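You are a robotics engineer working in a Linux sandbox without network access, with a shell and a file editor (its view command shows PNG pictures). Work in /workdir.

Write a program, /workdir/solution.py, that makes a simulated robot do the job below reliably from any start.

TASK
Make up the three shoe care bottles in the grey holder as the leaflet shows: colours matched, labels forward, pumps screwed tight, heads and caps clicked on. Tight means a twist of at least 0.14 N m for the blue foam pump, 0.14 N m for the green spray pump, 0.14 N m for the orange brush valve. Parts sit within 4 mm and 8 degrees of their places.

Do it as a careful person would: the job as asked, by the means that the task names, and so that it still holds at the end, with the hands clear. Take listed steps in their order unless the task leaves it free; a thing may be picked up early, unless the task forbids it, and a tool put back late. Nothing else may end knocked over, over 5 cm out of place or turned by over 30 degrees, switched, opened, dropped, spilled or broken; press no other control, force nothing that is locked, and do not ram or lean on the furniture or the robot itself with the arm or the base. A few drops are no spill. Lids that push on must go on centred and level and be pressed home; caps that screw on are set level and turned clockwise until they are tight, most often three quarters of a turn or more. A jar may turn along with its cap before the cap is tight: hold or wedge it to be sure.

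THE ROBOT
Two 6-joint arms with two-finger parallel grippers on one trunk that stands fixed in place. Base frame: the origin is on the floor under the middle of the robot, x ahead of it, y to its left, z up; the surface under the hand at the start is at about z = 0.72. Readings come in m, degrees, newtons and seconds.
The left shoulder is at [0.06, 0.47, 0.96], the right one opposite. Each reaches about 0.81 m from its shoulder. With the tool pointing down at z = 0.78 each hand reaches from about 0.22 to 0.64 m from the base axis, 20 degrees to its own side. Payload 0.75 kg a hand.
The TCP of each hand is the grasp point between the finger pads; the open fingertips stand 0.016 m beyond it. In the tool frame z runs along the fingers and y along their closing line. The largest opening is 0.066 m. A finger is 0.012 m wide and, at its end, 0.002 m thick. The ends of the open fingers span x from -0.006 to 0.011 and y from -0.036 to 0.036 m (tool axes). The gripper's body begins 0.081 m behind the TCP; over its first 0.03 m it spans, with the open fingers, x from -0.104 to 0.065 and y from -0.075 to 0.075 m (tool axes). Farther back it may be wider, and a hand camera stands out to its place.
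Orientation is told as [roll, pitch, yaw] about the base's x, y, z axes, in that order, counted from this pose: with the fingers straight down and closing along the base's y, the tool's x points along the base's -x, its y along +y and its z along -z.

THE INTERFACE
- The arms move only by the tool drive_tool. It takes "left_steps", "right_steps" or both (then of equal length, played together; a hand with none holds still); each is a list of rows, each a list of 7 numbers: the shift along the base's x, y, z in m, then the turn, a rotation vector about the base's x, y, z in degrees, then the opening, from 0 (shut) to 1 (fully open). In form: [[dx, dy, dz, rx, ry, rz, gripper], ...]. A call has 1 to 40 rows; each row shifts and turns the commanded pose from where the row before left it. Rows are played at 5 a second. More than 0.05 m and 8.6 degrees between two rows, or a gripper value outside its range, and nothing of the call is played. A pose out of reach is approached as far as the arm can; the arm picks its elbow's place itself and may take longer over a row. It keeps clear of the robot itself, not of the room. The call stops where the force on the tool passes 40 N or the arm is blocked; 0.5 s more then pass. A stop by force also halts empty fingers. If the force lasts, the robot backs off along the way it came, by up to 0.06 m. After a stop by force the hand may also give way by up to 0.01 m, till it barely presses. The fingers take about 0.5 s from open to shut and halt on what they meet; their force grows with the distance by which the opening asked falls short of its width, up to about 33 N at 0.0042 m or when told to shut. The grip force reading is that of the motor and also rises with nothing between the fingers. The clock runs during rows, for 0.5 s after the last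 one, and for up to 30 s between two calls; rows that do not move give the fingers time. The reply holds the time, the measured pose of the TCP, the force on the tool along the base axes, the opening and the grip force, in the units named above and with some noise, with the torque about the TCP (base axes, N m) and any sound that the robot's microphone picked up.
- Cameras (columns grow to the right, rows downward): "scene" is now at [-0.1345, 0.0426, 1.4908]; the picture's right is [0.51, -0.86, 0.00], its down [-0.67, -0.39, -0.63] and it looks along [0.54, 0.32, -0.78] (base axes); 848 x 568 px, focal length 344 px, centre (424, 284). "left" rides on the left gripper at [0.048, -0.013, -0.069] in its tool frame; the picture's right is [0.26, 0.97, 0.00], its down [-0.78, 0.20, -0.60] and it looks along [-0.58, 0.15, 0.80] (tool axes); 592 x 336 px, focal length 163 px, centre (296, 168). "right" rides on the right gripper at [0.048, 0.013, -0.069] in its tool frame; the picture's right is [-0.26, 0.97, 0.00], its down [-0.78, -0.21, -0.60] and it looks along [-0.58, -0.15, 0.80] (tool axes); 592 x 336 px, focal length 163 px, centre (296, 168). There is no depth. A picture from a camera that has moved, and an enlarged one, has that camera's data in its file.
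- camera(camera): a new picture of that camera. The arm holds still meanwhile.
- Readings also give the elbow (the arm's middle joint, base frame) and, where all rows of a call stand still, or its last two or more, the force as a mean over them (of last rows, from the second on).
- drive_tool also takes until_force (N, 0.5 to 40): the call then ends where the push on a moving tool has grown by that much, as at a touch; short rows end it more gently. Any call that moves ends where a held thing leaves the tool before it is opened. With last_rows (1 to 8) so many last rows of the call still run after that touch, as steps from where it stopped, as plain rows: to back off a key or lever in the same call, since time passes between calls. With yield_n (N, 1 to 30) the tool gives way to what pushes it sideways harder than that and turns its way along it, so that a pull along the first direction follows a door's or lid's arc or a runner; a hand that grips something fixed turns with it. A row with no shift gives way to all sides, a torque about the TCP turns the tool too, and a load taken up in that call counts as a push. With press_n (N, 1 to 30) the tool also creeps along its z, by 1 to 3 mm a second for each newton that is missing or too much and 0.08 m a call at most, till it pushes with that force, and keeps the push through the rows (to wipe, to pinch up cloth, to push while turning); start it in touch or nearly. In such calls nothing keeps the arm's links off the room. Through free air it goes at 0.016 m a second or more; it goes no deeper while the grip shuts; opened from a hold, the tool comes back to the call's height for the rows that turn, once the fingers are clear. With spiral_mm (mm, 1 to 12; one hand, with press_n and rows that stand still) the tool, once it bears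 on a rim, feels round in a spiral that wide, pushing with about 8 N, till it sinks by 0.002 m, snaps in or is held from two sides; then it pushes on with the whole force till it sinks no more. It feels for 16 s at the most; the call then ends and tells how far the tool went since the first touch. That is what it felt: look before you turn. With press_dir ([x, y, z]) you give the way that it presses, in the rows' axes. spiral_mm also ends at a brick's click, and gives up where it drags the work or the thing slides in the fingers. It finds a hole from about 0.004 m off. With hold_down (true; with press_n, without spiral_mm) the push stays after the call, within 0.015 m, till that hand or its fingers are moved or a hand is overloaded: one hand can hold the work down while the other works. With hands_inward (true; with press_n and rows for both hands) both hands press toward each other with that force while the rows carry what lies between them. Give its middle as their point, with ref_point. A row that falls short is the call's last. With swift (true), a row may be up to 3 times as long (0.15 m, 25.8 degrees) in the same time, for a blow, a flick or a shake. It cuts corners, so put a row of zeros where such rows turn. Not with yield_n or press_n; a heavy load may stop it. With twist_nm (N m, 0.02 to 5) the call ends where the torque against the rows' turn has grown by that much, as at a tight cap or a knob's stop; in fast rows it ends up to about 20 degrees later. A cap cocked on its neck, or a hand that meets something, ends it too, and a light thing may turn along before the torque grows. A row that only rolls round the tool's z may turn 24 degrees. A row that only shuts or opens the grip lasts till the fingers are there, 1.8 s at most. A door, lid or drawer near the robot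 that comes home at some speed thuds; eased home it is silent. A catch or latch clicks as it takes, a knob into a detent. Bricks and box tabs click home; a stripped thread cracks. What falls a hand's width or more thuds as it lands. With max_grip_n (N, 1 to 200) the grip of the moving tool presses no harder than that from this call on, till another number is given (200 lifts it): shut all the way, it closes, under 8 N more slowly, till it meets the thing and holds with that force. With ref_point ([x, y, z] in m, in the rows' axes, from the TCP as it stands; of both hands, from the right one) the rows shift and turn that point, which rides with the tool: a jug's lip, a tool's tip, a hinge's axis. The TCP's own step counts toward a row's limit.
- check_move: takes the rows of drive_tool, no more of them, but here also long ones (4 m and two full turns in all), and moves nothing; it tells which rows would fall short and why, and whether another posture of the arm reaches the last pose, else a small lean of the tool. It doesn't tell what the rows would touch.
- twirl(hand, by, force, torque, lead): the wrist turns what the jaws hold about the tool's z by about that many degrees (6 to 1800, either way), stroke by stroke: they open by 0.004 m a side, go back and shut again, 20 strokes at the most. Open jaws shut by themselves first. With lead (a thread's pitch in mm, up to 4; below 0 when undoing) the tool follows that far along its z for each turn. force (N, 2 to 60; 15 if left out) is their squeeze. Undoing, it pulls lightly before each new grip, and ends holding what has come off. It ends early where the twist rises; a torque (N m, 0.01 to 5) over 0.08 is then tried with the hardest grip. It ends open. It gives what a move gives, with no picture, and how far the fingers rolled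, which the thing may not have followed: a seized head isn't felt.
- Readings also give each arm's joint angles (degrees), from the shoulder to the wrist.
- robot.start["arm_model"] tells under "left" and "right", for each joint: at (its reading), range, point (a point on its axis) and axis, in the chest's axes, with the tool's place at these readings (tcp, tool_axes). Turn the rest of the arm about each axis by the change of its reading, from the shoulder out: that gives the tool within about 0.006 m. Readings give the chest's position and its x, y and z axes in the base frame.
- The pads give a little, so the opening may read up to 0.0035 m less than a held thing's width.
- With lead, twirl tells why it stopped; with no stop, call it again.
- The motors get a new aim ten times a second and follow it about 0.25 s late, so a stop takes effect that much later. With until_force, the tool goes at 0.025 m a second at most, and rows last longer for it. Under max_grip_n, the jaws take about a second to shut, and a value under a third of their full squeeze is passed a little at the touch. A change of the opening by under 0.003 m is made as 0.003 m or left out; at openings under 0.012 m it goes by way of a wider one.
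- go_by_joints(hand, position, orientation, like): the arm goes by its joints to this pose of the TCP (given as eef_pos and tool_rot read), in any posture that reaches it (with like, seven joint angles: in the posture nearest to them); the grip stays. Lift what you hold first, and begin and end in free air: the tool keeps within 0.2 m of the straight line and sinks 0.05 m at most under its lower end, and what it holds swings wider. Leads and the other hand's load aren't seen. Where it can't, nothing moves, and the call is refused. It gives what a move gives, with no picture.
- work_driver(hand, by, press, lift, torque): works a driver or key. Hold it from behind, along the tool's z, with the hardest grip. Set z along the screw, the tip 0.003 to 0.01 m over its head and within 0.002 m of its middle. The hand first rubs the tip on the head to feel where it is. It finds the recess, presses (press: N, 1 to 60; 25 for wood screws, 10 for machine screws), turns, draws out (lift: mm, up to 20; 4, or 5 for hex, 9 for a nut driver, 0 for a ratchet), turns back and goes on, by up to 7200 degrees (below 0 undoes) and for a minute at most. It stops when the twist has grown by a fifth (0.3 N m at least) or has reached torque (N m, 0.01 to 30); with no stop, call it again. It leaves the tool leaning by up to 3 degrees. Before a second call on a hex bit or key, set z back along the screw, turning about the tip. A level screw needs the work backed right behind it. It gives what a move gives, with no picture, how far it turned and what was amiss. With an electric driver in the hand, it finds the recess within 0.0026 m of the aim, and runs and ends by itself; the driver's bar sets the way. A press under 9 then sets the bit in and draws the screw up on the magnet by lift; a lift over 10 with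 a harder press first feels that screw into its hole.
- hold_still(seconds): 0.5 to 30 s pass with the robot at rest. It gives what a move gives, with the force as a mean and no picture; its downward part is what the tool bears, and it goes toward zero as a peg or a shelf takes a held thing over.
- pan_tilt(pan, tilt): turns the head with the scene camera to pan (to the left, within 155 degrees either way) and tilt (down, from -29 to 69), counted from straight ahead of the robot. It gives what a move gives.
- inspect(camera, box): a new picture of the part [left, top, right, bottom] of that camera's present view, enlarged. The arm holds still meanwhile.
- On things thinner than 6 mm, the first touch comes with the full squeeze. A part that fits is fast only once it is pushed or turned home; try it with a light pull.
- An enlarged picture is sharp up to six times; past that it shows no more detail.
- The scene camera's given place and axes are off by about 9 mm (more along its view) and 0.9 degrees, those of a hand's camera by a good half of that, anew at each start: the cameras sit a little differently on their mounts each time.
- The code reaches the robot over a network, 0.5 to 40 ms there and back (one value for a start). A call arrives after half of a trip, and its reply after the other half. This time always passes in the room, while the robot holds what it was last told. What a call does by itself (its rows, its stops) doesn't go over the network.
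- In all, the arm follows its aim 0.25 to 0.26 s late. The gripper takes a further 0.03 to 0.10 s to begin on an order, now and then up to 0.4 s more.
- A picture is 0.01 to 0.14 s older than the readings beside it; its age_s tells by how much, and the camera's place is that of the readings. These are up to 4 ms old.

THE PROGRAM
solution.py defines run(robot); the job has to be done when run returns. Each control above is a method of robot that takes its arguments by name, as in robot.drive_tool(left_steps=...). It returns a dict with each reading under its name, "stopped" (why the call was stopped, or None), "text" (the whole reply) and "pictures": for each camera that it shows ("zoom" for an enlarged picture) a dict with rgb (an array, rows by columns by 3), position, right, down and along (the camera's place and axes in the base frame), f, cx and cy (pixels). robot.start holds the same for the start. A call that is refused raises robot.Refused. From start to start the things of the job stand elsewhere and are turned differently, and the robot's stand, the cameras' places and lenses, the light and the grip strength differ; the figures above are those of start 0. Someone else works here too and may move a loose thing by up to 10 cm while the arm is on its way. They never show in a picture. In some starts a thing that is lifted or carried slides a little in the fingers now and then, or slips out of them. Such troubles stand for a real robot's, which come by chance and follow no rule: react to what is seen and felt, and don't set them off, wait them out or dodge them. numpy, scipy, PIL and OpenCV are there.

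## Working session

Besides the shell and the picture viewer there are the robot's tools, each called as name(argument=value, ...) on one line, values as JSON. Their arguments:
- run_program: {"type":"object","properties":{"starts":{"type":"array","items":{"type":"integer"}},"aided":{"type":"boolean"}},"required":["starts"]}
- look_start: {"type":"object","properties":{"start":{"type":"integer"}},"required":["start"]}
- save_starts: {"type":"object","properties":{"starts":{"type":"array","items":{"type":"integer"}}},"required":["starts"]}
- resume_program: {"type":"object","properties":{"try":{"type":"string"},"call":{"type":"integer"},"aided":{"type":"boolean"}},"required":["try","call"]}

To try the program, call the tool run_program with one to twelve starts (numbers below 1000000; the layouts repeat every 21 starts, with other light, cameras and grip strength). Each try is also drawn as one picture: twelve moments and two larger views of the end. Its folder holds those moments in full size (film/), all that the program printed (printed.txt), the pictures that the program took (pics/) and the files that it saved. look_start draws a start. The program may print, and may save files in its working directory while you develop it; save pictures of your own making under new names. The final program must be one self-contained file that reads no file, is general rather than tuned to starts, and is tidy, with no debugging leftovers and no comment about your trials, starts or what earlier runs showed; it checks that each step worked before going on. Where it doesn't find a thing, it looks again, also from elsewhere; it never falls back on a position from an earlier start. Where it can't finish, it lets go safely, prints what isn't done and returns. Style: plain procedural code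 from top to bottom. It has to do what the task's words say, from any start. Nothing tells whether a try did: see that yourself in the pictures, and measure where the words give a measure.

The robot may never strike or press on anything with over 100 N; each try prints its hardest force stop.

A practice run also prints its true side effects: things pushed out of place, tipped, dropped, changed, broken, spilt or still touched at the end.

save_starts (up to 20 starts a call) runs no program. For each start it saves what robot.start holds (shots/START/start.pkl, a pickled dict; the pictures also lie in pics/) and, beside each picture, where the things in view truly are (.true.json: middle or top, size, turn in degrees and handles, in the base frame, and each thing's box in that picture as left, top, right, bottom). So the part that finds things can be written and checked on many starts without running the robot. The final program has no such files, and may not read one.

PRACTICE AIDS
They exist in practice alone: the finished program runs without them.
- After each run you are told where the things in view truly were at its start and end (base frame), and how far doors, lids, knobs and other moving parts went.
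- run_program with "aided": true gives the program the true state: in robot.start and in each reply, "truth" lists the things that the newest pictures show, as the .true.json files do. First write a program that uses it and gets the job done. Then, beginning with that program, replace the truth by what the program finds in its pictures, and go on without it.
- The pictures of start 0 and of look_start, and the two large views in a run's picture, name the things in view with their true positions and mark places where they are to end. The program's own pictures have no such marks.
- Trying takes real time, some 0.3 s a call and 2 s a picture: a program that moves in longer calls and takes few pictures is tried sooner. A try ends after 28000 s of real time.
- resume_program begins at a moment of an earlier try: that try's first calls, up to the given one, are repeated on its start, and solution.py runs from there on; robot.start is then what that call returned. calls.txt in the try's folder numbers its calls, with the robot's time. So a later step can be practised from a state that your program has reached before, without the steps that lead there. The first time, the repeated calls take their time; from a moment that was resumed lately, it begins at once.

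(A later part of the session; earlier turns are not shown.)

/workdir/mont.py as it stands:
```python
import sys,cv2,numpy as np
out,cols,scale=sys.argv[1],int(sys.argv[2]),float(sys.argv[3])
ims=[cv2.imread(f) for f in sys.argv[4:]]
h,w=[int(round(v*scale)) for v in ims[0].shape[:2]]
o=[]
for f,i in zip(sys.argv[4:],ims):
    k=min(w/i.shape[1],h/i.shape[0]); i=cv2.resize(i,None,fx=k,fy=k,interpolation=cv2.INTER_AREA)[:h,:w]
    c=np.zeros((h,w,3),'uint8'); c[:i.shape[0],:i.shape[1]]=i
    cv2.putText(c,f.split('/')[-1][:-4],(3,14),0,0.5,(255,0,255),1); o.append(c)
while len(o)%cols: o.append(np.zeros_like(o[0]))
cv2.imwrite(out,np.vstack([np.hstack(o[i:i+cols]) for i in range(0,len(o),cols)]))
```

View /workdir/runs/026_start13/film.png

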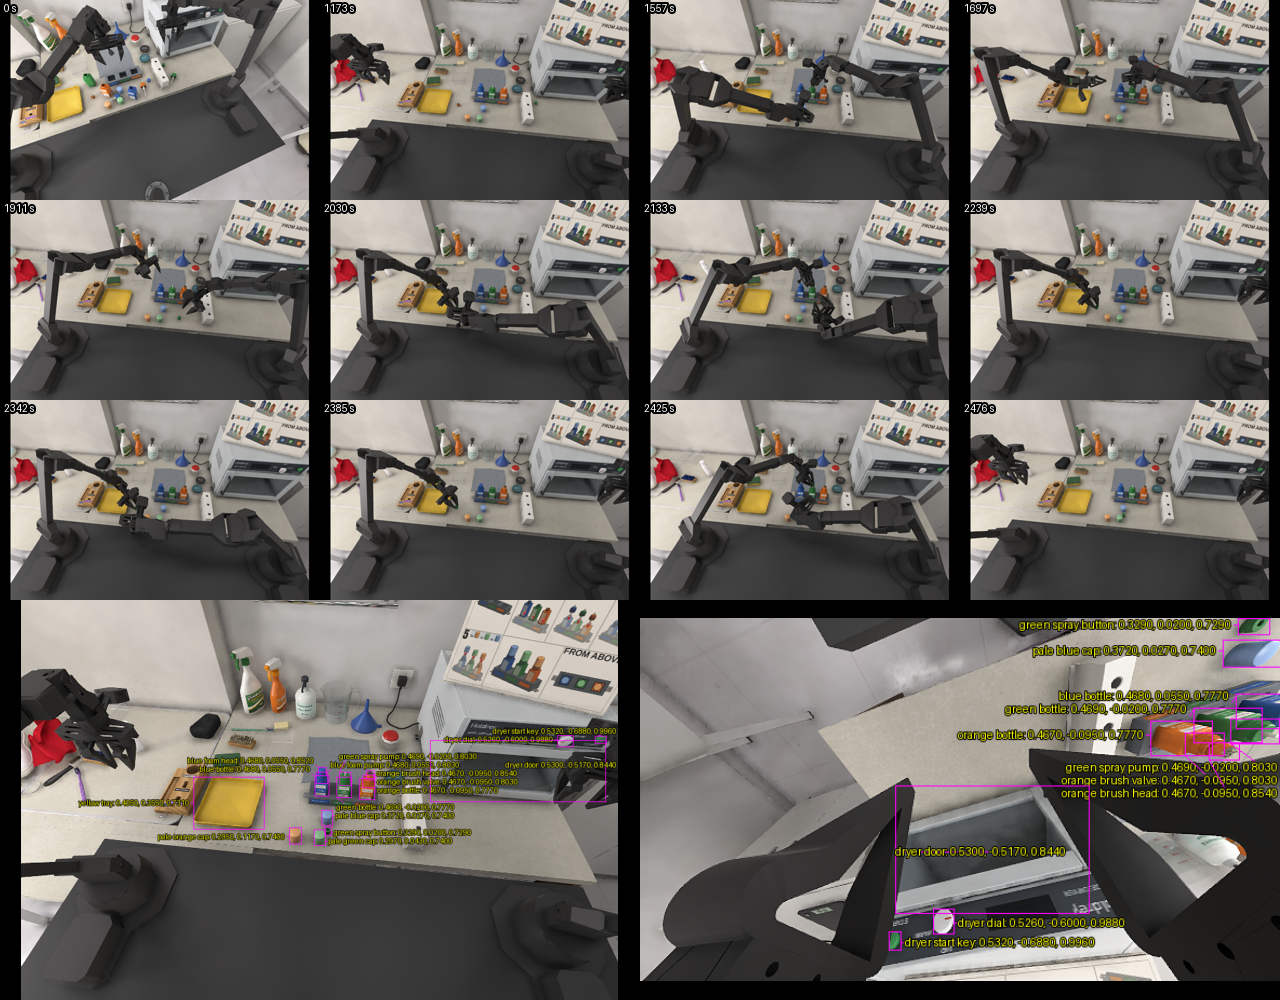

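```bash
cd /workdir; cat src/b_shapes.py src/e_look.py
```

```text
# ---------------------------------------------------------------- shapes
# A shape is a few convex solids and flat marks. Its tone tells how each shows in a picture.
# Sizes are in mm; z runs up a part's axis, and labels face -x.

def ring(z, radius, count=40):
    angles = np.arange(count) * 2 * np.pi / count
    return np.c_[radius * np.cos(angles), radius * np.sin(angles), np.full(count, z)]


def solid(points, tone=None, coarse=None):
    points = np.asarray(points, float) * MM
    hull = ConvexHull(points if coarse is None else np.asarray(coarse, float) * MM)
    middle = (points.max(0) + points.min(0)) / 2
    return Record(points=points, tone=tone, planes=np.unique(hull.equations.round(6), axis=0),
                  middle=middle, radius=np.linalg.norm(points - middle, axis=1).max())


def drum(z0, z1, radius, tone=None, bevel=0.4, radius0=None):
    """A cylinder or cone round the z axis, with its upper rim bevelled."""
    radius0 = radius0 or radius
    rings = [ring(z0, radius0), ring(z1 - bevel, radius), ring(z1, radius - bevel)]
    return solid(np.vstack(rings), tone, np.vstack([ring(z0, radius0, 16), ring(z1, radius, 16)]))


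def block(low, high, tone=None):
    corners = np.array(list(itertools.product(*zip(low, high))), float)
    edges = [corners + (corners[::-1] - corners) * (np.arange(3) == axis) * part
             for axis in range(3) for part in (0, 0.2, 0.4)]
    return solid(np.vstack(edges), tone, corners)


def rounded_square(z, half, rounding, count=24):
    points = ring(z, rounding, count) @ about(2, np.pi / count)
    return points + np.sign(points) * (half - rounding, half - rounding, 0)


def mark(points, normal, tone):
    return Record(points=np.asarray(points, float) * MM, normal=np.array(normal, float), tone=tone)


def panel(x, y0, y1, z0, z1, tone):
    return mark([(x, y0, z0), (x, y1, z0), (x, y1, z1), (x, y0, z1)], (-1, 0, 0), tone)


def square_mark(x, y, half_x, half_y, z, tone):
    return mark([(x + a * half_x, y + b * half_y, z) for a, b in ((1, 1), (1, -1), (-1, -1), (-1, 1))], UP, tone)


def shape_of(kind, colour=None):
    """The solids and marks of a thing. A pump's origin is in the mouth of its collar, the others' at their foot."""
    if kind == "bottle":
        rings = [rounded_square(z, half, 4.7) for z, half in ((0, 19.4), (1.5, 20.9), (85.6, 20.9), (87, 19.5))]
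        coarse = [rounded_square(z, 21, 4, 8) for z in (0, 87)]
        return ([solid(np.vstack(rings), colour, np.vstack(coarse)), drum(87, 101.7, 11.7, colour, 1.0)],
                [mark(ring(101.7, 9.5), UP, "dark")])
    if kind == "pump":
        valve = np.vstack([ring(2, 6.4), ring(-14.3, 6.4), ring(-20.2, 3.0)])
        return [drum(0, 18.1, 17.6, colour, 0.8), drum(16, 26, 14, colour, 0.8), drum(24, 39.8, 3, "white"),
                solid(valve, "white", valve[::4]), drum(-64, -18, 2.2, "white")], []
    if kind == "head":
        bristles = [drum(12.5, 22, 9)] if colour == "orange" else []
        return [drum(0, 12.5 if bristles else 17.9, 10.3, colour, 1.5)] + bristles, [mark(ring(0, 3.4), -UP, "dark")]
    if kind == "cap":
        return [drum(0, 40, 17.2, colour, 1.5)], [mark(ring(0, 14.8), -UP, "dark")]
    if kind == "holder":
        labels = [panel(-35.8, y - 31.3, y + 31.3, 10, 30.8, name) for name, y in zip(COLOURS, (75, 0, -75))]
        pockets = [square_mark(0, y, 21.65, 21.65, 37.5, "dark") for y in (75, 0, -75)]
        return [block((-35.8, -114.8, 0), (36, 114.8, 39), "dark"), block((-12, -135, 0), (12, 135, 7))], labels + pockets
    holes = [mark(ring(74, 7.3) + (x, 0, 0), UP, "dark") for x in (-68, 0, 68)]
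    return ([block((-100, -22, 0), (100, 22, 74.8)), block((-100, -30, 0), (100, 30, 3))],
            holes + [square_mark(0, 0, 100, 22, 74.8, "light")])


def thing(kind, colour=None, pose=None, solids=None):
    solids, marks = shape_of(kind, colour) if solids is None else (solids, [])
    return Record(kind=kind, colour=colour, name=f"{colour} {kind}" if colour else kind,
                  solids=solids, marks=marks, pose=pose, fitted=False)


def corners(centre, half):
    return centre + np.array(list(itertools.product((-1, 1), repeat=3))) * half


def swollen(points, margin, tone=None):
    points = np.vstack([corners(point, margin) for point in np.asarray(points, float)])
    return solid(points[ConvexHull(points).vertices], tone)


def finger_shape(width, margin=0.0):
    """Both fingers in the tool's axes: the tapered ends, which can be fitted, and the rest."""
    sections = [(16.5, -1.75, 8.2, 1.5), (-19.5, -14.7, 15, 18.1), (-33, -20.5, 21, 24.5), (-45, -26, 28, 27), (-70, -20, 20, 27)]
    solids = []
    for side in (-1, 1):
        points = [(x, side * (width / MM / 2 + y), z) for z, low, high, outer in sections
                  for x in (low, high) for y in (0.1 * (16 - z), outer)]
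        solids += [swollen(points[:8], margin, None if margin else "dark"), swollen(points[4:], margin)]
    return solids


def hand_shape(side, width, margin=0.0):
    """The fingers, their rail, the motor, the two cameras and the wrist, in the tool's axes."""
    rail = np.vstack([corners((0, 0, -83), (20, 76, 13)), corners((0, 0, -93), (30, 35, 4))])
    motor = np.vstack([corners((-13, 0, -113), (26, 23, 18)), corners((-32, 0, -90), (7, 15, 8))])
    far_camera = [(x, y, z) for x, z in ((-103, -94), (-111, -117), (-74, -134), (-39, -130), (-39, -112)) for y in (-22, 22)]
    near_camera = np.vstack([corners((53.5, -14.5 * side, -79.5), half) for half in ((11, 9, 4), (5, 10, 11))]
                            + [corners((22, -10 * side, -83), (2, 5, 4))])
    wrist = np.vstack([ring(z, radius, 8) for z, radius in ((-131, 25), (-180, 39), (-235, 39))])
    return finger_shape(width, margin) + [swollen(points, margin) for points in (rail, motor, far_camera, near_camera, wrist)]


# ---------------------------------------------------------------- looking

def hand_body(arm, margin=1.5):
    return thing("hand", pose=arm.tool, solids=hand_shape(arm.side, arm.width, margin))


def finger_body(tool, width):
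    return thing("fingers", pose=tool, solids=finger_shape(width, 1.5))


def limb_bodies(arm):
    """The upper arm and the forearm, as things that may hide others."""
    chain = links(arm, arm.q + arm.state[ZEROS])
    return [thing("limb", pose=frame(chain.places[k], swing(UP, chain.places[k + 1] - chain.places[k])),
                  solids=[block((-55, -55, -50), (55, 55, 320))]) for k in (1, 2)]


def placed(cell):
    """Everything whose place is known."""
    return [body for body in [cell.holder, cell.rack, *cell.parts] if body.pose is not None]


def lens_now(cell, arm):
    """A hand's camera, or the scene camera, as it stands, with what of the robot may be in its way."""
    screens = [finger_body(each.tool, each.width) if each is arm else hand_body(each) for each in cell.arms]
    screens += [limb for each in cell.arms if each is not arm for limb in limb_bodies(each)]
    pose = arm.tool @ true_mount(arm) if arm else cell.lens.pose
    return Record(**{**vars(arm.lens if arm else cell.lens), "pose": pose, "screens": screens})


def take_view(cell, arm=None, points=None):
    """A picture from a hand's camera or the scene camera, enlarged round the points if any are given."""
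    name = arm.name if arm else "scene"
    if points is None:
        picture = cell.robot.camera(camera=name)["pictures"][name]
    else:
        lens = lens_now(cell, arm)
        pixels = np.clip(project(lens, points)[0], 0, lens.size)
        half = np.clip((np.ptp(pixels, axis=0) / lens.size).max(), 1 / 6, 0.98) * lens.size / 2
        centre = np.clip((pixels.max(0) + pixels.min(0)) / 2, half, lens.size - half)
        picture = cell.robot.inspect(camera=name, box=[int(v) for v in np.r_[centre - half, centre + half]])["pictures"]["zoom"]
    return view_from(cell, arm, picture)


def view_from(cell, arm, picture):
    view = make_view(picture)
    if arm:
        arm.q = joints_for(arm, view.pose @ inverse(arm.mount))
        place_hand(arm)
    lens = lens_now(cell, arm)
    view.arm, view.pose, view.screens = arm, lens.pose, lens.screens
    return view


def camera_rates(arm):
    """How the hand's camera moves with each figure of the calibration."""
    poses = [true_tool(arm, arm.q, state) @ true_mount(arm, state) for state in arm.state + 1e-5 * np.eye(31, 30)]
    return np.array([twist_between(poses[-1], pose) for pose in poses[:-1]]).T / 1e-5


def forget_local(arm):
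    """The calibration's local rest holds only near the posture in which it was measured."""
    keep = np.ones(30)
    keep[LOCAL] = np.exp(-np.abs(arm.q - arm.looked_from).max() / (25 * DEG) - 0.03)
    arm.spread = arm.spread * np.outer(keep, keep) + np.diag((1 - keep ** 2) * CALIBRATION_SIGMA ** 2)
    arm.looked_from = arm.q


def learn(arm, rates, camera):
    """Takes a fitted camera pose into the arm's calibration."""
    gain = arm.spread @ rates.T @ np.linalg.inv(camera.spread)
    arm.state = arm.state + gain @ camera.twist
    arm.spread = arm.spread - gain @ (camera.spread - camera.remains) @ gain.T


def hull_points(body):
    return np.vstack([piece.points for piece in body.solids])


def core(body):
    """The middle of a part's coloured body."""
    return carry(body.pose, body.solids[0].middle)


def standing(body):
    return abs(body.pose[2, 2]) > 0.99


def flat_on_table(body):
    """Whether a thing stands or lies square on the table."""
    square = standing(body) or abs(body.pose[2, 2]) < 0.02
    return square and abs(carry(body.pose, hull_points(body))[:, 2].min() - TABLE_Z) < 0.8 * MM


def slack(cell, body, scale=1.0):
    """How far a thing may be from where it is thought to be. A round one is taken not to spin."""
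    holders = [arm for arm in cell.arms if body is arm.load]
    if holders:
        tight = min(scale, 2.5)
        spread = likely((0.7 * scale, 0.4 * tight, 0.7 * scale), (0.5 * tight, scale, 0.5 * tight), holders[0].tool[:3, :3])
    elif body is cell.holder:
        spread = likely(0, 0)
    elif body is cell.rack:
        spread = likely((0.3, 0.3, 0), (0, 0, 0.15))
    elif body.fitted:
        spread = likely((0.4, 0.4, 0.15), (0.15, 0.15, 0.6))
    elif flat_on_table(body):
        spread = likely((scale, scale, 0.03), (0.02, 0.02, 2 * scale))
    else:
        spread = likely(0.5 * scale, (0.5 if standing(body) else 1.2) * scale)
    spin = np.r_[0, 0, 0, body.pose[:3, 2]] * (body.kind in KINDS[1:])
    keep = np.eye(6) - np.outer(spin, spin)
    return keep @ spread @ keep + likely(0, 0)


def merit_of(result):
    return 2 * result.agreed[0] - result.expected[0]


def refit(cell, body, views):
    """Tries poses ever farther round a thing's present one, and keeps the one that fits the views best."""
    start, others, tries = body.pose, placed(cell), []
    for scale in (0, 3, 8, 20) if any(body is arm.load for arm in cell.arms) else (0, 3, 8):
        if tries and max(share for _, share, _ in tries) > 0.75:
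            break
        body.pose = start
        moved = mover([body], core(body), slack(cell, body, max(scale, 1)))
        if scale:
            moved.twist = search(views, [body], others, moved.spread, moved.pivot, 0.4 * scale)
            body.pose, moved.twist = motion(moved.twist, moved.pivot) @ start, np.zeros(6)
        result = fit(views, [body], others, [moved], (3, 2, 1.2, 1.0) if scale else ())
        tries.append((merit_of(result) - 2 * scale, result.share[0], body.pose))
    log("  refit", body.name, *[f"{m:.0f} {s:.2f} {tw(twist_between(start, p))}" for m, s, p in tries])  #DBG
    _, share, pose = max(tries, key=lambda each: each[0])
    body.pose = pose if share > 0.5 else start
    return share if share > 0.5 else tries[0][1]


def refine(cell, views, focus=(), scale=2.0):
    """Fits the cameras and the known things to views of one moment. Things in focus may be further off.

    Each thing is left with the number of edge samples that should show, and the share of them that do.
    Returns whether the views as a whole fit.
    """
    for body in placed(cell):
        body.expected, body.share = 0, 0
    bodies = [b for b in placed(cell) if any(in_picture(v, project(v, carry(b.pose, hull_points(b)))[0]).any() for v in views)]
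    loads = [arm.load for arm in cell.arms]
    before = {member: member.pose for member in views + placed(cell) + [s for v in views for s in v.screens]}
    head = mover([v for v in views if not v.arm], cell.lens.pose[:3, 3], cell.lens_spread + likely(0.15, 0.008))
    hands, reach = {}, 2.5 * scale if focus else 2.5
    for number, arm in enumerate(cell.arms):
        own = [v for v in views if v.arm is arm]
        if own or arm.load in bodies:
            forget_local(arm)
            rates = camera_rates(arm)
            riders = [v.screens[number] for v in views] + [b for b in bodies if b is arm.load]
            hand = hands[arm] = mover(own + riders, (arm.tool @ true_mount(arm))[:3, 3], rates @ arm.spread @ rates.T + likely(0.05, 0.02))
            hand.rates = rates
            if own and np.sqrt(np.trace(hand.spread[:3, :3]) + 0.06 * np.trace(hand.spread[3:, 3:])) > 5 * MM:
                hand.twist = -search(own[:1], [b for b in bodies if b not in loads], [], hand.spread, hand.pivot, 6.0)
                reach = max(reach, 9)
    stacks = [[part for part in cell.parts if part.fitted and part.colour == colour] for colour in COLOURS]
    groups = [[b] for b in bodies if not b.fitted] + [stack for stack in stacks if stack]
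    movers = [mover(group, core(group[0]), slack(cell, group[0], scale if group[0] in focus else 1.0)) for group in groups]
    reaches = [r for r in (9, 6, 4) if r < 1.3 * reach] + [2.5, 1.5, 1.0]
    result = fit(views, bodies, cell.bench, movers + [head, *hands.values()], reaches)
    note_fit(cell, views, bodies, result, hands, head, movers)  #DBG
    good = result.share > 0.5
    if result.agreed[good].sum() < max(40, 0.35 * result.expected.sum()):
        for member, pose in before.items():
            member.pose = pose
        return False
    cell.lens.pose, cell.lens_spread = motion(head.twist, head.pivot) @ cell.lens.pose, head.remains
    for body, expected, share in zip(bodies, result.expected, result.share):
        body.expected, body.share = expected, share
        if share < 0.5 and body not in loads and not body.fitted:
            body.pose = before[body]
        free = body.colour and not body.fitted and (len(views) > 1 or body not in loads)
        if free and expected > 30 and share < (0.7 if body in focus else 0.45):
            body.share = refit(cell, body, views)
    for arm, hand in hands.items():
        learn(arm, hand.rates, hand)
        if arm.load is not None:
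            arm.in_hand = inverse(true_tool(arm, arm.q)) @ arm.load.pose
        place_hand(arm)
    return True


def calibrate_mount(arm, view):
    """Finds from the fingertips in a view where the camera sits on its hand."""
    fingers = thing("fingers", pose=frame(), solids=finger_shape(arm.width))
    lens = Record(**{**vars(view), "pose": arm.mount, "screens": []})
    camera = mover([lens], arm.mount[:3, 3], np.diag(CALIBRATION_SIGMA[MOUNT] ** 2))
    camera.twist = -search([lens], [fingers], [], camera.spread, camera.pivot, 4.0)
    if fit([lens], [fingers], [], [camera], (4, 3, 2, 1.5, 1.0, 0.7)).share[0] < 0.65:
        return False
    camera.remains = camera.remains + likely(0.3, 0)
    learn(arm, np.eye(30)[MOUNT], camera)
    return True


# ---------------------------------------------------------------- finding things

def unexplained(view, colour, pale, bodies):
    """Pixels, a few millimetres apart, in patches of the colour that no known thing accounts for."""
    strength = view.maps[TONES.index(colour)]
    mask = ((strength > 0.11) & (strength < 0.36) if pale else strength > 0.27).astype(np.uint8)
    scale = view.f * MM / np.linalg.norm(on_level(view, view.centre, TABLE_Z) - view.pose[:3, 3])
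    known = np.zeros_like(mask)
    for body in bodies:
        for piece in body.solids + body.marks:
            pixels, depth = project(view, carry(body.pose, piece.points))
            if piece.tone == colour and depth.min() > 0.01:
                cv2.fillConvexPoly(known, cv2.convexHull(np.clip(pixels, -5000, 5000).round().astype(np.int32)), 1)
    disc = cv2.getStructuringElement(cv2.MORPH_ELLIPSE, (int(np.clip(5 * scale, 3, 25)) | 1,) * 2)
    mask = cv2.morphologyEx(mask & ~cv2.dilate(known, disc), cv2.MORPH_OPEN, disc)
    step = int(np.clip(2.2 * scale, 1, 12))
    rows, columns = np.nonzero(cv2.dilate(mask, disc)[::step, ::step])
    return np.c_[columns, rows] * float(step), max(1.3, 1.8 * scale)


def resting_axes(kind, fallen):
    """The ways in which a thing of this kind may stand or lie."""
    def lying(headings, tilts):
        return [about(2, h * DEG) @ about(1, t * DEG) for h in headings for t in tilts]
    if kind == "holder":
        return list(about(2, np.array([-3, 0, 3]) * DEG))
    if kind == "pump":
        return lying(range(0, 360, 12), (90, 60, 115)) + [np.eye(3)]
    upright = list(about(2, np.arange(0, 90, 9) * DEG)) if kind == "bottle" else [np.eye(3)]
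    return upright + (lying(range(0, 360, 15), (90,)) + lying([0], (180,) * (kind != "bottle")) if fallen else [])


def guesses(view, body, pixels, blur, fallen=False):
    """The best few poses that put the body's middle on one of the pixels, resting on the table."""
    centre, found = body.solids[0].middle, []
    for axes in resting_axes(body.kind, fallen):
        height = ((centre - hull_points(body)) @ axes[2]).max()
        spots = on_level(view, pixels, TABLE_Z + height)
        spots = spots[(spots[:, 0] > 0.15) & (spots[:, 0] < 0.78) & (np.abs(spots[:, 1]) < 0.75)]
        patches = np.unique(np.floor(spots[:, :2] / 0.09), axis=0, return_inverse=True)[1].ravel()
        for patch in np.unique(patches):
            near = spots[patches == patch]
            body.pose = frame(near.mean(0) - axes @ centre, axes)
            scores = motion_scores(view, visible_edges(view, [body], []), frame(near - near.mean(0)), blur)
            found.append((scores.max(), near[scores.argmax()], axes))
    best = []
    for _, spot, axes in sorted(found, key=lambda guess: -guess[0]):
        alike = [a for s, a in best if np.linalg.norm(s - spot) < 0.015]
        if len(best) < 5 and len(alike) < 3 and all(a[:, 2] @ axes[:, 2] < 0.9 for a in alike):
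            best.append((spot, axes))
    body.pose = None
    return [frame(spot - axes @ centre, axes) for spot, axes in best]


def find(cell, part, views, fallen=False, hunches=()):
    """Looks for a part in the views, at some poses and on the table, and gives it the pose that fits them all best."""
    part.pose = None
    others, best, best_merit = placed(cell), None, 15
    for part.pose in hunches:
        result = fit(views, [part], others, [mover([part], core(part), slack(cell, part, 3))], (4, 2.5, 1.5, 1.0))
        if result.share[0] > 0.6 and merit_of(result) > best_merit:
            best, best_merit, share = part.pose, merit_of(result), result.share[0]
    for view in views:
        for guess in guesses(view, part, *unexplained(view, part.colour, part.kind == "cap", others), fallen):
            part.pose = guess
            for on_table in [True] * bool(flat_on_table(part)) + [False] * (part.kind == "pump" or fallen):
                part.pose = guess
                free = likely((4, 4, 15), 12, swing(UP, unit(core(part) - view.pose[:3, 3])))
                own = fit([view], [part], others, [mover([part], core(part), slack(cell, part, 5) if on_table else free)], (6, 4, 3, 2, 1.2))
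                if own.share[0] > 0.5:
                    result = fit(views, [part], others, [mover([part], core(part), slack(cell, part, 4))], (9, 6, 4, 2.5, 1.5, 1.0))
                    merit = merit_of(result) * (1 if on_table else 0.85) * (1 if part.kind == "pump" or guess[2, 2] > 0.9 else 0.85)
                    note_guess(cell, part, own, result, views.index(view))  #DBG
                    if merit > best_merit:
                        best, best_merit, share = part.pose, merit, result.share[0]
        if best is not None and share > 0.7 and best_merit > 75:
            break
    part.pose = best
    return best is not None


def find_holder(cell, view):
    """Finds the holder, and the rack beside it."""
    holder, rack, scores = cell.holder, cell.rack, []
    for holder.pose in guesses(view, holder, np.mgrid[:view.size[0]:2.5, :view.size[1]:2.5].reshape(2, -1).T, 2.0):
        result = fit([view], [holder], [], [mover([holder], core(holder), likely(6, (1, 1, 3)))], (8, 6, 4, 3))
        scores.append((result.share[0], holder.pose))
    share, pose = max(scores, key=lambda score: score[0], default=(0, None))
    holder.pose = None
    if share > 0.4:
        holder.pose = frame(on_level(view, project(view, pose[:3, 3])[0], TABLE_Z), about(2, heading(pose[:3, 0])))
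        rack.pose = holder.pose @ frame((-0.073, -0.225, 0))
        rack.pose = motion(search([view], [rack], [], likely((12, 12, 0), (0, 0, 2)), core(rack), 7.0), core(rack)) @ rack.pose
    return holder.pose is not None


def calibrate_scene(cell, views):
    """Fits the scene camera to the holder and the rack, which stand flat on the table."""
    head = mover(views, cell.lens.pose[:3, 3], likely(12, 1.0))
    flat = [mover([body], core(body), likely((8, 8, 0), (0, 0, 2))) for body in (cell.holder, cell.rack)]
    result = fit(views, [cell.holder, cell.rack], [], flat + [head], (8, 6, 4, 3, 2, 1.5, 1.0))
    cell.lens.pose, cell.lens_spread = views[0].pose, likely(2.0, 0.2)
    return result.share[0] > 0.5


def label_evidence(bottle, view, bodies):
    """For each face of a bottle, how many points of a label's white bands are in sight, and how many are white."""
    grid = np.array([(-21.3, y, z) for y in np.linspace(-12, 12, 5) for z in (14, 20, 26, 32, 67, 71, 74)]) * MM
    counts = np.zeros((4, 2))
    for face in range(4):
        pose = bottle.pose @ frame(axes=about(2, face * np.pi / 2))
        points = carry(pose, grid)
        sights = view.pose[:3, 3] - points
        slant = unit(sights) @ -pose[:3, 0]
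        width = slant * 42 * MM * view.f / np.linalg.norm(sights, axis=1)
        seen = clear_sight(view, points, bodies) & (slant > 0.2) & (width > 10)
        strength = read_map(view.maps[TONES.index(bottle.colour)], project(view, points[seen])[0])
        white = read_map(view.maps[TONES.index("white")], project(view, points[seen])[0])
        counts[face] = seen.sum(), np.sum((strength < 0.16) & (white > 0.55))
    return counts
```

```bash
cd /workdir; cat src/c_vision.py
```

```text
# ---------------------------------------------------------------- pictures and fitting

TONES = COLOURS + ("dark", "light", "white")
LEAST_STEP = np.array([0.07, 0.07, 0.07, 0.10, 0.08, 0.08])


def tone_maps(rgb):
    """For each tone, how strongly each pixel shows it, with the colour cast taken out."""
    image = cv2.GaussianBlur(rgb.astype(np.float32) / 255, (0, 0), 0.7)
    sample = image[::4, ::4].reshape(-1, 3)
    top, low = sample.max(1), sample.min(1)
    greys = sample[(top > 0.25) & (top < 0.97) & (top - low < 0.25 * top)]
    if len(greys) > 200:
        cast = np.median(greys / greys.mean(1, keepdims=True), axis=0) / (1.025, 1.01, 0.965)
        image = image / cast.astype(np.float32)
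    red, green, blue = cv2.split(image)
    top = cv2.GaussianBlur(np.maximum(np.maximum(red, green), blue), (0, 0), 5) + 0.06
    least = np.minimum(np.minimum(red, green), blue)
    light = (red + green + blue) / 3 / top
    maps = [np.minimum(blue - green, 0.67 * (blue - red)) / top,
            np.minimum(green - red, green - blue) / top,
            np.minimum(red - green, 2 * (green - blue) + 0.3 * (red - green)) / top]
    return [np.maximum(m, 0) for m in maps] + [-light, light, least / top]


def lens_of(picture):
    """A picture's camera, with its pose as read: x to the right, y down, z along the view."""
    u, _, vt = np.linalg.svd(np.c_[picture["right"], picture["down"], picture["along"]])
    return Record(pose=frame(picture["position"], u @ vt), f=picture["f"], screens=[],
                  centre=np.array([picture["cx"], picture["cy"]]) - 0.5, size=np.array(np.shape(picture["rgb"])[1::-1]))


def make_view(picture):
    view = lens_of(picture)
    view.maps = tone_maps(np.asarray(picture["rgb"]))
    view.rgb = np.asarray(picture["rgb"])  #DBG
    return view


def project(view, points):
    local = carry(inverse(view.pose), points)
    depth = local[..., 2]
    return view.centre + view.f * local[..., :2] / np.maximum(depth, 1e-3)[..., None], depth


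def rays(view, pixels):
    """Directions through the pixels, one unit long along the view."""
    flat = (np.asarray(pixels, float) - view.centre) / view.f
    return np.concatenate([flat, np.ones(flat.shape[:-1] + (1,))], -1) @ view.pose[:3, :3].T


def on_level(view, pixels, z):
    ray = rays(view, pixels)
    return view.pose[:3, 3] + ray * ((z - view.pose[2, 3]) / np.minimum(ray[..., 2], -1e-6))[..., None]


def in_picture(view, pixels, border=2):
    return np.all((pixels >= border) & (pixels < view.size - border), axis=-1)


def read_map(image, pixels):
    flat = pixels.reshape(-1, 2).astype(np.float32)
    padded = np.zeros((-(-len(flat) // 1024) * 1024 or 1024, 2), np.float32)
    padded[:len(flat)] = flat
    values = cv2.remap(image, padded.reshape(-1, 1024, 2), None, cv2.INTER_LINEAR, borderMode=cv2.BORDER_REPLICATE)
    return values.ravel()[:len(flat)].reshape(pixels.shape[:-1])


def ray_depths(origin, directions, body, piece):
    """Where each ray enters a solid; infinity if it misses."""
    into = inverse(body.pose)
    start, local = carry(into, origin), directions @ into[:3, :3].T
    depths = np.full(len(local), np.inf)
    offset = piece.middle - start
    near = np.flatnonzero(np.sum(np.cross(unit(local), offset) ** 2, axis=1) < piece.radius ** 2)
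    if len(near):
        rate = local[near] @ piece.planes[:, :3].T
        cross = -(piece.planes[:, :3] @ start + piece.planes[:, 3]) / np.where(rate == 0, 1e-12, rate)
        enter = np.where(rate < 0, cross, -np.inf).max(1)
        leave = np.where(rate >= 0, cross, np.inf).min(1)
        hit = (enter < leave) & (leave > 0)
        depths[near[hit]] = enter[hit]
    return depths


def outline(view, points, count):
    """Samples round the outline of a convex set of points: places, pixels, outward normals."""
    pixels, depth = project(view, points)
    keep = depth > 0.012
    points, pixels, depth = points[keep], pixels[keep], depth[keep]
    if len(points) < 3 or np.any(pixels.max(0) < 0) or np.any(pixels.min(0) > view.size):
        return None
    a = cv2.convexHull(pixels.astype(np.float32), returnPoints=False).ravel()
    b = np.roll(a, -1)
    sides = pixels[b] - pixels[a]
    lengths = np.linalg.norm(sides, axis=1) + 1e-9
    ends = np.cumsum(lengths)
    step = np.clip(ends[-1] / count, 2.0, 12.0)
    along = np.arange(step / 2, ends[-1], step)
    k = np.searchsorted(ends, along)
    part = 1 - (ends[k] - along) / lengths[k]
    a, b = a[k], b[k]
    share = part * depth[a] / (part * depth[a] + (1 - part) * depth[b])
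    places = points[a] + share[:, None] * (points[b] - points[a])
    normals = sides[k][:, ::-1] * (1, -1) / lengths[k, None]
    spots = pixels[a] + part[:, None] * sides[k]
    keep = in_picture(view, spots, 4)
    return (places[keep], spots[keep], normals[keep]) if keep.any() else None


def visible_edges(view, bodies, others):
    """The bodies' edges that should show in the view, given everything that can hide them."""
    eye = view.pose[:3, 3]
    found, pieces = [], []
    for index, body in enumerate(bodies):
        facing = [m for m in body.marks
                  if unit(carry(inverse(body.pose), eye) - m.points.mean(0)) @ m.normal > 0.2]
        for piece in [s for s in body.solids if s.tone] + facing:
            samples = outline(view, carry(body.pose, piece.points), 70)
            if samples is not None:
                tags = (index, TONES.index(piece.tone), len(pieces), hasattr(piece, "normal"))
                found.append(np.c_[samples[0], samples[1], samples[2], np.tile(tags, (len(samples[0]), 1))])
                pieces.append(piece)
    table = np.vstack(found) if found else np.zeros((0, 11))
    owner, tone, source, flat = table[:, 7:].T.astype(int)
    pixels, normals = table[:, 3:5], table[:, 5:7]
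    depth = np.tile(project(view, table[:, :3])[1], 2)
    probes = rays(view, np.vstack([pixels + 2.5 * normals, pixels - 1.5 * normals]))
    hidden = np.zeros(len(probes), bool)
    behind, behind_tone = np.full(len(probes), np.inf), np.full(len(probes), -1)
    numbers = {piece: k for k, piece in enumerate(pieces)}
    for body in bodies + [b for b in others + view.screens if b not in bodies]:
        own_mark = np.tile((flat == 1) & np.array([b is body for b in bodies])[owner], 2)
        for piece in body.solids:
            hits = ray_depths(eye, probes, body, piece)
            hits[(np.tile(source, 2) == numbers.get(piece, -1)) | own_mark] = np.inf
            hidden |= hits < depth - 0.3 * MM
            nearer = hits < behind
            behind[nearer], behind_tone[nearer] = hits[nearer], TONES.index(piece.tone) if piece.tone else -1
    count = len(table)
    keep = ~hidden[:count] & ~hidden[count:] & (behind_tone[:count] != tone)
    visible_edges.pieces = [pieces[k] for k in source[keep]]  #DBG
    return Record(places=table[keep, :3], normals=normals[keep], owner=owner[keep], tone=tone[keep])


def edge_steps(view, tone, inner, outer):
    """How well the pairs of pixels look like the two sides of an edge of each tone, from 0 up."""
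    steps = np.zeros(inner.shape[:-1], np.float32)
    for k in np.unique(tone):
        inside, outside = read_map(view.maps[k], inner[tone == k]), read_map(view.maps[k], outer[tone == k])
        step = (inside - outside) / LEAST_STEP[k]
        steps[tone == k] = step * (outside < 0.8 * inside) if k < len(COLOURS) else step
    return np.maximum(steps, 0)


def match_edges(view, pixels, normals, tone, reach):
    """For each expected edge, how far along its normal the picture shows it (nan: not at all)."""
    reach = np.maximum(reach, 2.5)[:, None]
    offsets = np.linspace(-1, 1, 33) * reach
    gap = np.maximum(1.25, reach / 10)
    line = pixels[:, None] + offsets[..., None] * normals[:, None]
    across, along = (gap * normals)[:, None], (normals[:, ::-1] * (1, -1))[:, None]
    steps = sum(edge_steps(view, tone, line - across + s * along, line + across + s * along) for s in (-0.7, 0.7)) / 2
    before, here, after = steps[:, :-2], steps[:, 1:-1], steps[:, 2:]
    peaks = (here >= before) & (here > after) & (here > 0.5) & in_picture(view, line[:, 1:-1])
    merit = peaks * np.minimum(here, 3) ** 0.7 * np.exp(-(offsets[:, 1:-1] / reach) ** 2)
    rows, best = np.arange(len(pixels)), merit.argmax(1)
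    a, b, c = before[rows, best], here[rows, best], after[rows, best]
    found = offsets[rows, best + 1] + (a - c) / np.minimum(a - 2 * b + c, -1e-6) * reach[:, 0] / 32
    return np.where(merit[rows, best] > 0, found, np.nan)


def likely(shift_mm, turn_deg, axes=np.eye(3)):
    """The covariance of a motion, from how far along and about each axis it is likely to go."""
    both = np.kron(np.eye(2), axes)
    sigma = np.r_[np.broadcast_to(shift_mm, 3) * MM, np.broadcast_to(turn_deg, 3) * DEG] + 1e-6
    return both * sigma ** 2 @ both.T


def mover(members, pivot, spread):
    """Views or bodies that may move as one."""
    return Record(members=members, pivot=np.array(pivot, float), twist=np.zeros(6), spread=spread)


def edge_residuals(view, bodies, others, reach_mm):
    edges = visible_edges(view, bodies, others)
    edges.pixels, edges.depth = project(view, edges.places)
    edges.scale = view.f * MM / np.maximum(edges.depth, 0.05)
    edges.miss = match_edges(view, edges.pixels, edges.normals, edges.tone, reach_mm * edges.scale)
    return edges


def fit(views, bodies, others, movers, reaches):
    """Moves the movers till the bodies' edges lie on those in the views.

    Each mover is left with its twist and the covariance that remains. Returns, per body, how many
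    edge samples should show and how many do.
    """
    starts = {member: member.pose for mv in movers for member in mv.members}
    prior = np.zeros((6 * len(movers),) * 2)
    for k, mv in enumerate(movers):
        prior[6 * k:6 * k + 6, 6 * k:6 * k + 6] = np.linalg.inv(mv.spread)
    twist, normal = np.ravel([mv.twist for mv in movers]), prior

    def apply_twists():
        for member, pose in starts.items():
            member.pose = pose
        for k, mv in enumerate(movers):
            mv.twist = twist[6 * k:6 * k + 6]
            for member in mv.members:
                member.pose = motion(mv.twist, mv.pivot) @ member.pose

    apply_twists()
    for reach in reaches:
        rows, misses, noise, gate = [], [], [], []
        for view in views:
            edges = edge_residuals(view, bodies, others, reach)
            seen = ~np.isnan(edges.miss)
            flat = np.sum(edges.normals * (edges.pixels - view.centre), axis=1) / view.f
            pull = np.c_[edges.normals, -flat] @ view.pose[:3, :3].T * (view.f / edges.depth)[:, None]
            jacobian = np.zeros((len(pull), len(prior)))
            for k, mv in enumerate(movers):
                moves = np.array([body in mv.members for body in bodies], float)[edges.owner]
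                moves -= view in mv.members
                lever = edges.places - mv.pivot - mv.twist[:3]
                jacobian[:, 6 * k:6 * k + 6] = np.c_[pull, np.cross(lever, pull)] * moves[:, None]
            rows.append(jacobian[seen])
            misses.append(edges.miss[seen])
            noise.append((np.hypot(1.0, 0.5 * edges.scale) * np.where(edges.tone < 3, 1, 1.6))[seen])
            gate.append(np.maximum(0.7, 0.3 * reach * edges.scale)[seen])
        rows, misses, noise, gate = map(np.concatenate, (rows, misses, noise, gate))
        step = np.zeros(len(prior))
        for widen in (3, 2, 1.4, 1, 1):
            weight = 1 / (1 + ((misses - rows @ step) / (gate * widen)) ** 2) ** 2 / np.maximum(noise, gate) ** 2
            normal = prior + rows.T * weight @ rows
            step = np.linalg.solve(normal, rows.T * weight @ misses - prior @ twist)
        twist += step
        apply_twists()
    expected, agreed = np.zeros(len(bodies)), np.zeros(len(bodies))
    for view in views:
        edges = edge_residuals(view, bodies, others, 1.5)
        good = np.abs(np.nan_to_num(edges.miss, nan=99)) < np.maximum(1.25, 0.8 * edges.scale)
        expected += np.bincount(edges.owner, minlength=len(bodies))
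        agreed += np.bincount(edges.owner[good], minlength=len(bodies))
    for k, mv in enumerate(movers):
        mv.remains = np.linalg.inv(normal)[6 * k:6 * k + 6, 6 * k:6 * k + 6]
    return Record(expected=expected, agreed=agreed, share=agreed / np.maximum(expected, 1))


def motion_scores(view, edges, motions, blur):
    """Scores each of the motions by how well the moved edges lie on the picture's, within a blur in pixels."""
    if not len(edges.places):
        return np.zeros(len(motions))
    pick = slice(None, None, len(edges.places) // 250 + 1)
    pixels = project(view, carry(motions, edges.places[pick]))[0].swapaxes(0, 1)
    across = blur * edges.normals[pick, None]
    steps = edge_steps(view, edges.tone[pick], pixels - across, pixels + across)
    return np.mean(np.minimum(steps, np.where(edges.tone[pick] < 3, 3, 2)[:, None]) * in_picture(view, pixels), axis=0)


def search(views, bodies, others, spread, pivot, reach_mm):
    """The motion, within a spread, that best lays the bodies on the pictures."""
    draws, twist = np.random.default_rng(0).normal(size=(2000, 6)) @ np.linalg.cholesky(spread).T, np.zeros(6)
    sights = [(view, visible_edges(view, bodies, others)) for view in views]
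    for scale, share in ((1.3, 1), (0.45, 0.7), (0.15, 0.4)):
        twists, scores = twist + scale * draws, np.zeros(len(draws))
        axes = Rotation.from_rotvec(twists[:, 3:]).as_matrix()
        motions = frame(pivot + twists[:, :3] - axes @ pivot, axes)
        for view, edges in sights:
            if len(edges.places):
                blur = share * reach_mm * MM * view.f / np.median(project(view, edges.places)[1])
                scores += len(edges.places) * motion_scores(view, edges, motions, max(blur, 1.5))
        twist = twists[scores.argmax()] if scores.any() else twist
    return twist


def clear_sight(view, points, bodies):
    """Which of the points the camera sees, with none of the bodies in the way."""
    pixels, depth = project(view, points)
    seen = in_picture(view, pixels, 4) & (depth > 0.03)
    eye = view.pose[:3, 3]
    for body in bodies + view.screens:
        for piece in body.solids:
            seen[seen] = ray_depths(eye, points[seen] - eye, body, piece) > 0.995
    return seen
```

```bash
cd /workdir; sed -n 1055,1076p runs/026_start13/log.txt | cut -c1-260; sed -n 1153,1235p runs/026_start13/log.txt | grep -E "FIT|guess|refit" | cut -c1-220; ls runs/026_start13/pics | wc -l; ls runs/026_start13/pics | sed -n '1,6p'
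```

```text
      err [0.31 -0.16 0.03 0.71 0.06 -0.02] way [-1 -1 1 -1 1 1] [1.1 1 1.4]
FIT 121 r[0.1 -0.1 -0.1 0 -0 0]  oB:3/8 bP:8/10 gP:16/19 oP:5/9 bH:7/9 gH:31/52
in hand [2.7 3.5 0.4 -8.5 0.8 12.2] 0.5961538461538461 52.0
TRUTH lifted gH[-0.4 -1.1 -1] true[-31 -320 48] yaw36.0 tilt4 mine tilt14.6
  #725 1162.0 r 37 [453.1 -338.5 871.5] w0.0 g 25.9 F [-1.9 -0.1 1.2] T [-0.03 0.05 -0.03]  stopped in row 13 (right hand): the held thing left the tool; the commanded pose is now the measured one heard: thud
TROUBLE the green head slipped out of the fingers
  #726 1170.4 r 39 [291 -489.1 1029.9] w0.0 g 25.7 F [-0.4 -0.3 -0.5] T [0.01 0 0.02]  
      err [-0.11 0.3 0.15 -0.06 0.05 0.49] way [-1 1 -1 -1 -1 1] [-0.5 -0.6 -1.9]
FIT 122 s[0 -0 0 -0 0 0] Ho:642/753 R:303/315 bB:50/52 gB:48/49 oB:38/38 bP:26/27 gP:66/66 oP:69/71 bH:37/46 oH:52/52 bC:96/96 gC:70/70 oC:140/140
front label blue bottle 29.0 26.0
front label green bottle 35.0 22.0
front label orange bottle 40.0 25.0
  guess green head view 2 [474 -313 730] [-0.34 -0.94 0] own 0.84 all 117/140
  guess green head view 2 [478 -316 725] [-0.37 -0.93 0.08] own 1.00 all 139/140
  guess green head view 2 [475 -313 730] [0.33 0.94 -0] own 0.81 all 122/140
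  guess green head view 2 [477 -315 727] [0.38 0.92 -0.08] own 0.99 all 133/140
  guess green head view 2 [475 -313 730] [0.33 0.94 -0] own 0.84 all 123/140
  guess green head view 2 [475 -314 729] [0.4 0.91 -0.11] own 0.94 all 132/140
TRUTH stock bB[-0.2 0.1 -0.5]y0 gB[-0.1 0.2 -0.5]y2 oB[-0.3 -0.2 -0.5]y1 bP[-0.2 0.1 -0.4] gP[-0.2 0.2 -0.4] oP[-0.3 -0.2 -0.4] bH[-0.2 0.1 0.4] gH[3 -3.6 -4.6] oH[-0.4 0.8 0] bC[-0.9 -0.1 -0] gC[-1 0.1 0] oC[-0.9 0.9 0]
CHECKPOINT 733 stock
PLAN orange head left cost 1.6 final  w 20.6 lean 40 40 t 1170.4
  #734 1179.6 l 28 [357.9 192.6 788.8] w41.5 g 0.0 F [0.5 -0.1 -1.8] T [0 -0.05 0.07]  
FIT 132 l[-0.2 0.2 0.3 0.3 0.1 0.1]  Ho:3/3 R:79/94 oB:11/11 gP:8/8 oP:19/21 gH:12/16 oH:10/10
FIT 133 l[0.3 0.1 1.1 0.1 0.2 -0.1] r[1.5 -1.7 -0.2 -0.1 -0 -0.2] s[-0.1 -0 -0 0 -0 0] R:296/313 gH:191/191 gH[-1.4 1 1.8 1.3 -0.5 0.6]
FIT 134 l[0.1 0.1 0.2 0 0.1 -0] r[0.8 1.1 -0.4 -0.1 -0 -0] s[-0.1 0 0 -0 -0 -0] R:298/323 gH:193/200
FIT 135 l[-0 -0.1 -0 0 0 -0] r[0.5 0.1 0.8 -0.1 0 0.2] s[0 0 0 -0 0 -0] R:234/284 gH:138/142 gC:0/2 gH[0 0.6 1.2 1.5 -0.7 0.5]
FIT 136 l[0 -0.1 0.2 -0 -0.1 0] r[-0 -0.1 0 -0 0 -0]  R:34/34 gH:9/9
FIT 137 l[-0.1 0.2 -0.1 -0.2 -0.1 -0] r[-1.6 -0.3 -1.2 -0 0 0] s[0.1 -0.1 0 0 -0 0] R:55/55 gH:130/130 gH[-0.6 -0.3 0.6 -1.7 0.4 -0]
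FIT 138 l[0 0 0 -0 0 -0] r[0 0 0 -0 -0 -0] s[-0 -0 -0 0 0 -0] R:76/76 gH:133/133
FIT 139 l[-0.2 0.2 -0 -0.1 -0.1 0] r[-0.3 -0.1 -0 0.1 0 -0.2] s[-0 -0 -0 0 -0 0] R:91/91 oB:5/5 gP:0/1 oP:7/10 bH:0/3 gH:172/185 oH:7/7
FIT 140 s[0 -0 0 0 0 0] Ho:624/752 R:305/314 bB:51/52 gB:48/49 oB:38/38 bP:26/27 gP:66/66 oP:22/23 bH:38/46 gH:140/140 oH:16/16 bC:96/96 gC:70/70 oC:140/140
FIT 141 r[-0.6 0.4 0.6 0.1 0.1 0] s[-0 0 0 -0 -0 0] Ho:0/2 R:192/193 bB:2/11 gB:0/12 oB:18/23 bP:4/8 gP:1/10 oP:16/18 bH:4/6 gH:114/116 oH:8/8
FIT 142 r[0.1 0.2 0.5 -0 0 -0.1] s[-0 0 0 -0 -0 -0] R:169/169 bB:0/8 gB:0/8 oB:9/19 bP:2/7 gP:0/10 oP:16/21 bH:4/7 gH:116/116 oH:5/10
FIT 143 r[-0.1 -0.3 0.2 -0 0 -0] s[-0 -0 -0 0 -0 -0] R:57/57 gH:67/67
1820
000_left.json
000_left.png
000_right.json
000_right.png
000_scene.json
000_scene.png
```

```bash
cd /workdir; python3 mont.py v/a.png 2 0.55 runs/026_start13/fit14{1,2,3}.jpg runs/026_start13/fit14{5,6,7}.jpg; sed -n 1179,1235p runs/026_start13/log.txt | grep -E "FIT|guess|refit|TRUTH" | cut -c1-120;  grep -n -B12 -A22 "TROUBLE" runs/026_start22/log.txt | cut -c1-240
```

```text
TRUTH lifted gH[2.1 -1.8 -2.5] true[-24 -354 43] yaw155.0 tilt89 mine tilt89.3
FIT 136 l[0 -0.1 0.2 -0 -0.1 0] r[-0 -0.1 0 -0 0 -0]  R:34/34 gH:9/9
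FIT 137 l[-0.1 0.2 -0.1 -0.2 -0.1 -0] r[-1.6 -0.3 -1.2 -0 0 0] s[0.1 -0.1 0 0 -0 0] R:55/55 gH:130/130 gH[-0.6 -0.3 0.6 
TRUTH hover gH[1.8 -1.3 -0.7] true[-28 -410 40] yaw56.0 tilt178 mine tilt1.7
FIT 138 l[0 0 0 -0 0 -0] r[0 0 0 -0 -0 -0] s[-0 -0 -0 0 0 -0] R:76/76 gH:133/133
FIT 139 l[-0.2 0.2 -0 -0.1 -0.1 0] r[-0.3 -0.1 -0 0.1 0 -0.2] s[-0 -0 -0 0 -0 0] R:91/91 oB:5/5 gP:0/1 oP:7/10 bH:0/3 gH
TRUTH put gH[0.4 -1.3 -0.1] true[-24 -408 9] yaw56.0 tilt180 mine tilt0.0
FIT 140 s[0 -0 0 0 0 0] Ho:624/752 R:305/314 bB:51/52 gB:48/49 oB:38/38 bP:26/27 gP:66/66 oP:22/23 bH:38/46 gH:140/140 o
TRUTH stock bB[-0.2 0.1 -0.5]y0 gB[-0.1 0.2 -0.5]y2 oB[0.8 0.1 -0.5]y0 bP[-0.2 0.1 -0.4] gP[-0.2 0.2 -0.4] oP[0.8 0.1 -0
FIT 141 r[-0.6 0.4 0.6 0.1 0.1 0] s[-0 0 0 -0 -0 0] Ho:0/2 R:192/193 bB:2/11 gB:0/12 oB:18/23 bP:4/8 gP:1/10 oP:16/18 bH
FIT 142 r[0.1 0.2 0.5 -0 0 -0.1] s[-0 0 0 -0 -0 -0] R:169/169 bB:0/8 gB:0/8 oB:9/19 bP:2/7 gP:0/10 oP:16/21 bH:4/7 gH:11
FIT 143 r[-0.1 -0.3 0.2 -0 0 -0] s[-0 -0 -0 0 -0 -0] R:57/57 gH:67/67
TRUTH lifted gH[0.4 -1.5 -0] true[-25 -408 48] yaw56.0 tilt179 mine tilt0.8
259-      err [0.15 0.23 -0.06 -0.02 0.29 0.08] way [-1 1 -1 -1 -1 1] [-0.4 0.7 -1.2]
260-  #181  337.2 l  4 [313.7 157.1 787.6] w56.4 g 0.0 F [-0.7 -1.3 -1.5] T [-0.03 -0.02 -0.02]  
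261-      err [-0.04 0.06 -0 -0.1 -0.07 0.57] way [0 -1 0 -1 0 0] [-0 -0.2 -0.3]
262-    settled True 1 0.4
263-at grip [-0 -0.2 -0.3 -0.2 0.1 -0.2]
264-  #182  338.7 l  4 [313.6 157.1 787.6] w41.4 g 33.1 F [-0.4 0.3 -0.5] T [0.01 -0.01 -0.03] {'max_grip_n': 200} 
265-  #183  341.0 l  9 [312.5 158.1 826.7] w41.4 g 32.0 F [-0.1 -0.8 -1.8] T [0.03 0.02 0]  
266-      err [0.04 0.03 0.2 -0.07 0.05 0.06] way [-1 -1 -1 1 1 -1] [-1.1 0.9 -1]
267-FIT 38 l[0.3 -0.1 -0 0.1 0 -0.1] s[-0.1 -0.1 -0 -0 -0 0] Ho:283/301 bB:113/114 gB:205/232 oB:173/178 gP:155/227 gB[0.2 0.9 -0 -0 0.3 0.2]
268-in hand [1 -0.2 -1 0.2 0.1 -0.3] 0.8836206896551724 232.0
269-TRUTH lifted gB[0.8 0.6 -0.7]y-0 true[-142 170 90] yaw166.0 tilt0 mine tilt0.8
270-  #187  345.0 l 48 [362.5 92.9 913.3] w0.0 g 17.3 F [-2 2 -0.2] T [0.02 0 -0.06]  stopped in row 15 (left hand): the held thing left the tool; the commanded pose is now the measured one heard: thud
271:TROUBLE the green bottle slipped out of the fingers
272-  #188  353.4 l 39 [267.9 510.6 1026.4] w0.0 g 16.7 F [-0.5 0.9 -1.2] T [-0.05 -0.05 -0.05]  
273-      err [0.42 0.2 0.72 -0.1 -0.2 0.23] way [1 1 1 1 -1 -1] [-2.1 1 -4.5]
274-FIT 39 s[0.1 0.1 -0.2 0 -0 0] Ho:970/1018 R:354/354 bB:213/213 oB:348/400 bP:470/489 gP:159/227 oP:194/232 bH:117/133 gH:140/140 oH:95/95 bC:70/70 gC:271/271 oC:70/70 bB[0.8 0.1 0.1 -0 0.1 -0.5]
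275-front label blue bottle 45.0 38.0
276-  guess green bottle view 0 [340 118 764] [0 -0 1] own 0.99 all 497/498
277-  guess green bottle view 0 [339 117 766] [-0 -0 1] own 0.99 all 496/497
278-label green bottle [[85, 8], [0, 0], [0, 0], [0, 0]]
279-  #195  364.7 r 41 [440.9 60.8 875.3] w65.6 g 0.0 F [-1.8 -3 0.8] T [-0.06 0.04 -0.03]  
280-  #196  365.4 r 41 [441 60.8 875.5] w65.6 g 0.1 F [1.7 1.4 -0.2] T [0.03 0.03 -0.03]  
281-      err [0.07 0.44 -1.04 0.03 0.61 -0.02] way [1 1 -1 1 -1 -1] [0.1 1.8 1]
282-FIT 40 r[0.2 0.6 -0.8 0.1 -0.1 0.1]  Ho:28/64 bB:88/94 gB:98/100 oB:127/127 gB[-0.9 0.4 0 -0 -0 0.6] oB[0.3 0.2 0 -0 -0 -1]
283-label green bottle [[85, 8], [70, 0], [52, 2], [0, 0]]
284-TRUTH stock bB[-0.1 -0 -0.4]y0 gB[-0.9 0.7 -0.1]y0 oB[-0 0.6 -0.1]y-0 bP[-0.7 -0.1 0.6] gP[-1.4 1.1 1.5] oP[-0.7 -1.2 0.6] bH[-0.3 -0 -0.1] gH[-0.3 0.4 -0.1] oH[-0.3 -1 0] bC[-0.7 0.1 -0] gC[-0.3 -0.3 -0] oC[-0.5 -0.9 0]
285-CHECKPOINT 199 stock
286-PLAN orange bottle left cost 2.7 relay  w 42.0 lean 0 0 t 365.4
287-  #200  377.5 r 42 [262.9 -497.4 1031.3] w65.6 g 0.0 F [-0.3 0.2 0.4] T [0.01 0.02 0.04]  
288-  #201  378.4 r 42 [263.1 -497.9 1030.9] w65.6 g 0.0 F [0.6 0.2 0.3] T [0.04 0.03 0.01]  
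289-      err [0.02 0.16 -0.16 -0.09 -0.12 0.02] way [-1 1 1 -1 -1 1] [1.2 -0.4 0.2]
290-  #202  384.7 l 29 [409.6 158.9 854.1] w62.2 g 0.2 F [1.1 0 -0.4] T [0 -0.01 -0.04]  
291-      err [-0.03 -0.12 -0.03 -0.01 -0.02 0.26] way [-1 1 -1 -1 -1 -1] [0.2 -0.5 1.1]
292-FIT 41 l[-0.3 -1.1 0.3 0.1 -0 0.2] s[-0 -0 0 -0 0 -0] Ho:435/476 bB:182/185 gB:176/176 oB:230/238 gP:255/350 gH:39/39 gB[0.8 -0.5 0 -0 0 -0.6] oB[-0.2 -0.3 -0 -0 0 1] gP[0.4 -0.3 -0 -0 -0 -1.9]
293-room 20.0 20.0 opening 62.5
```

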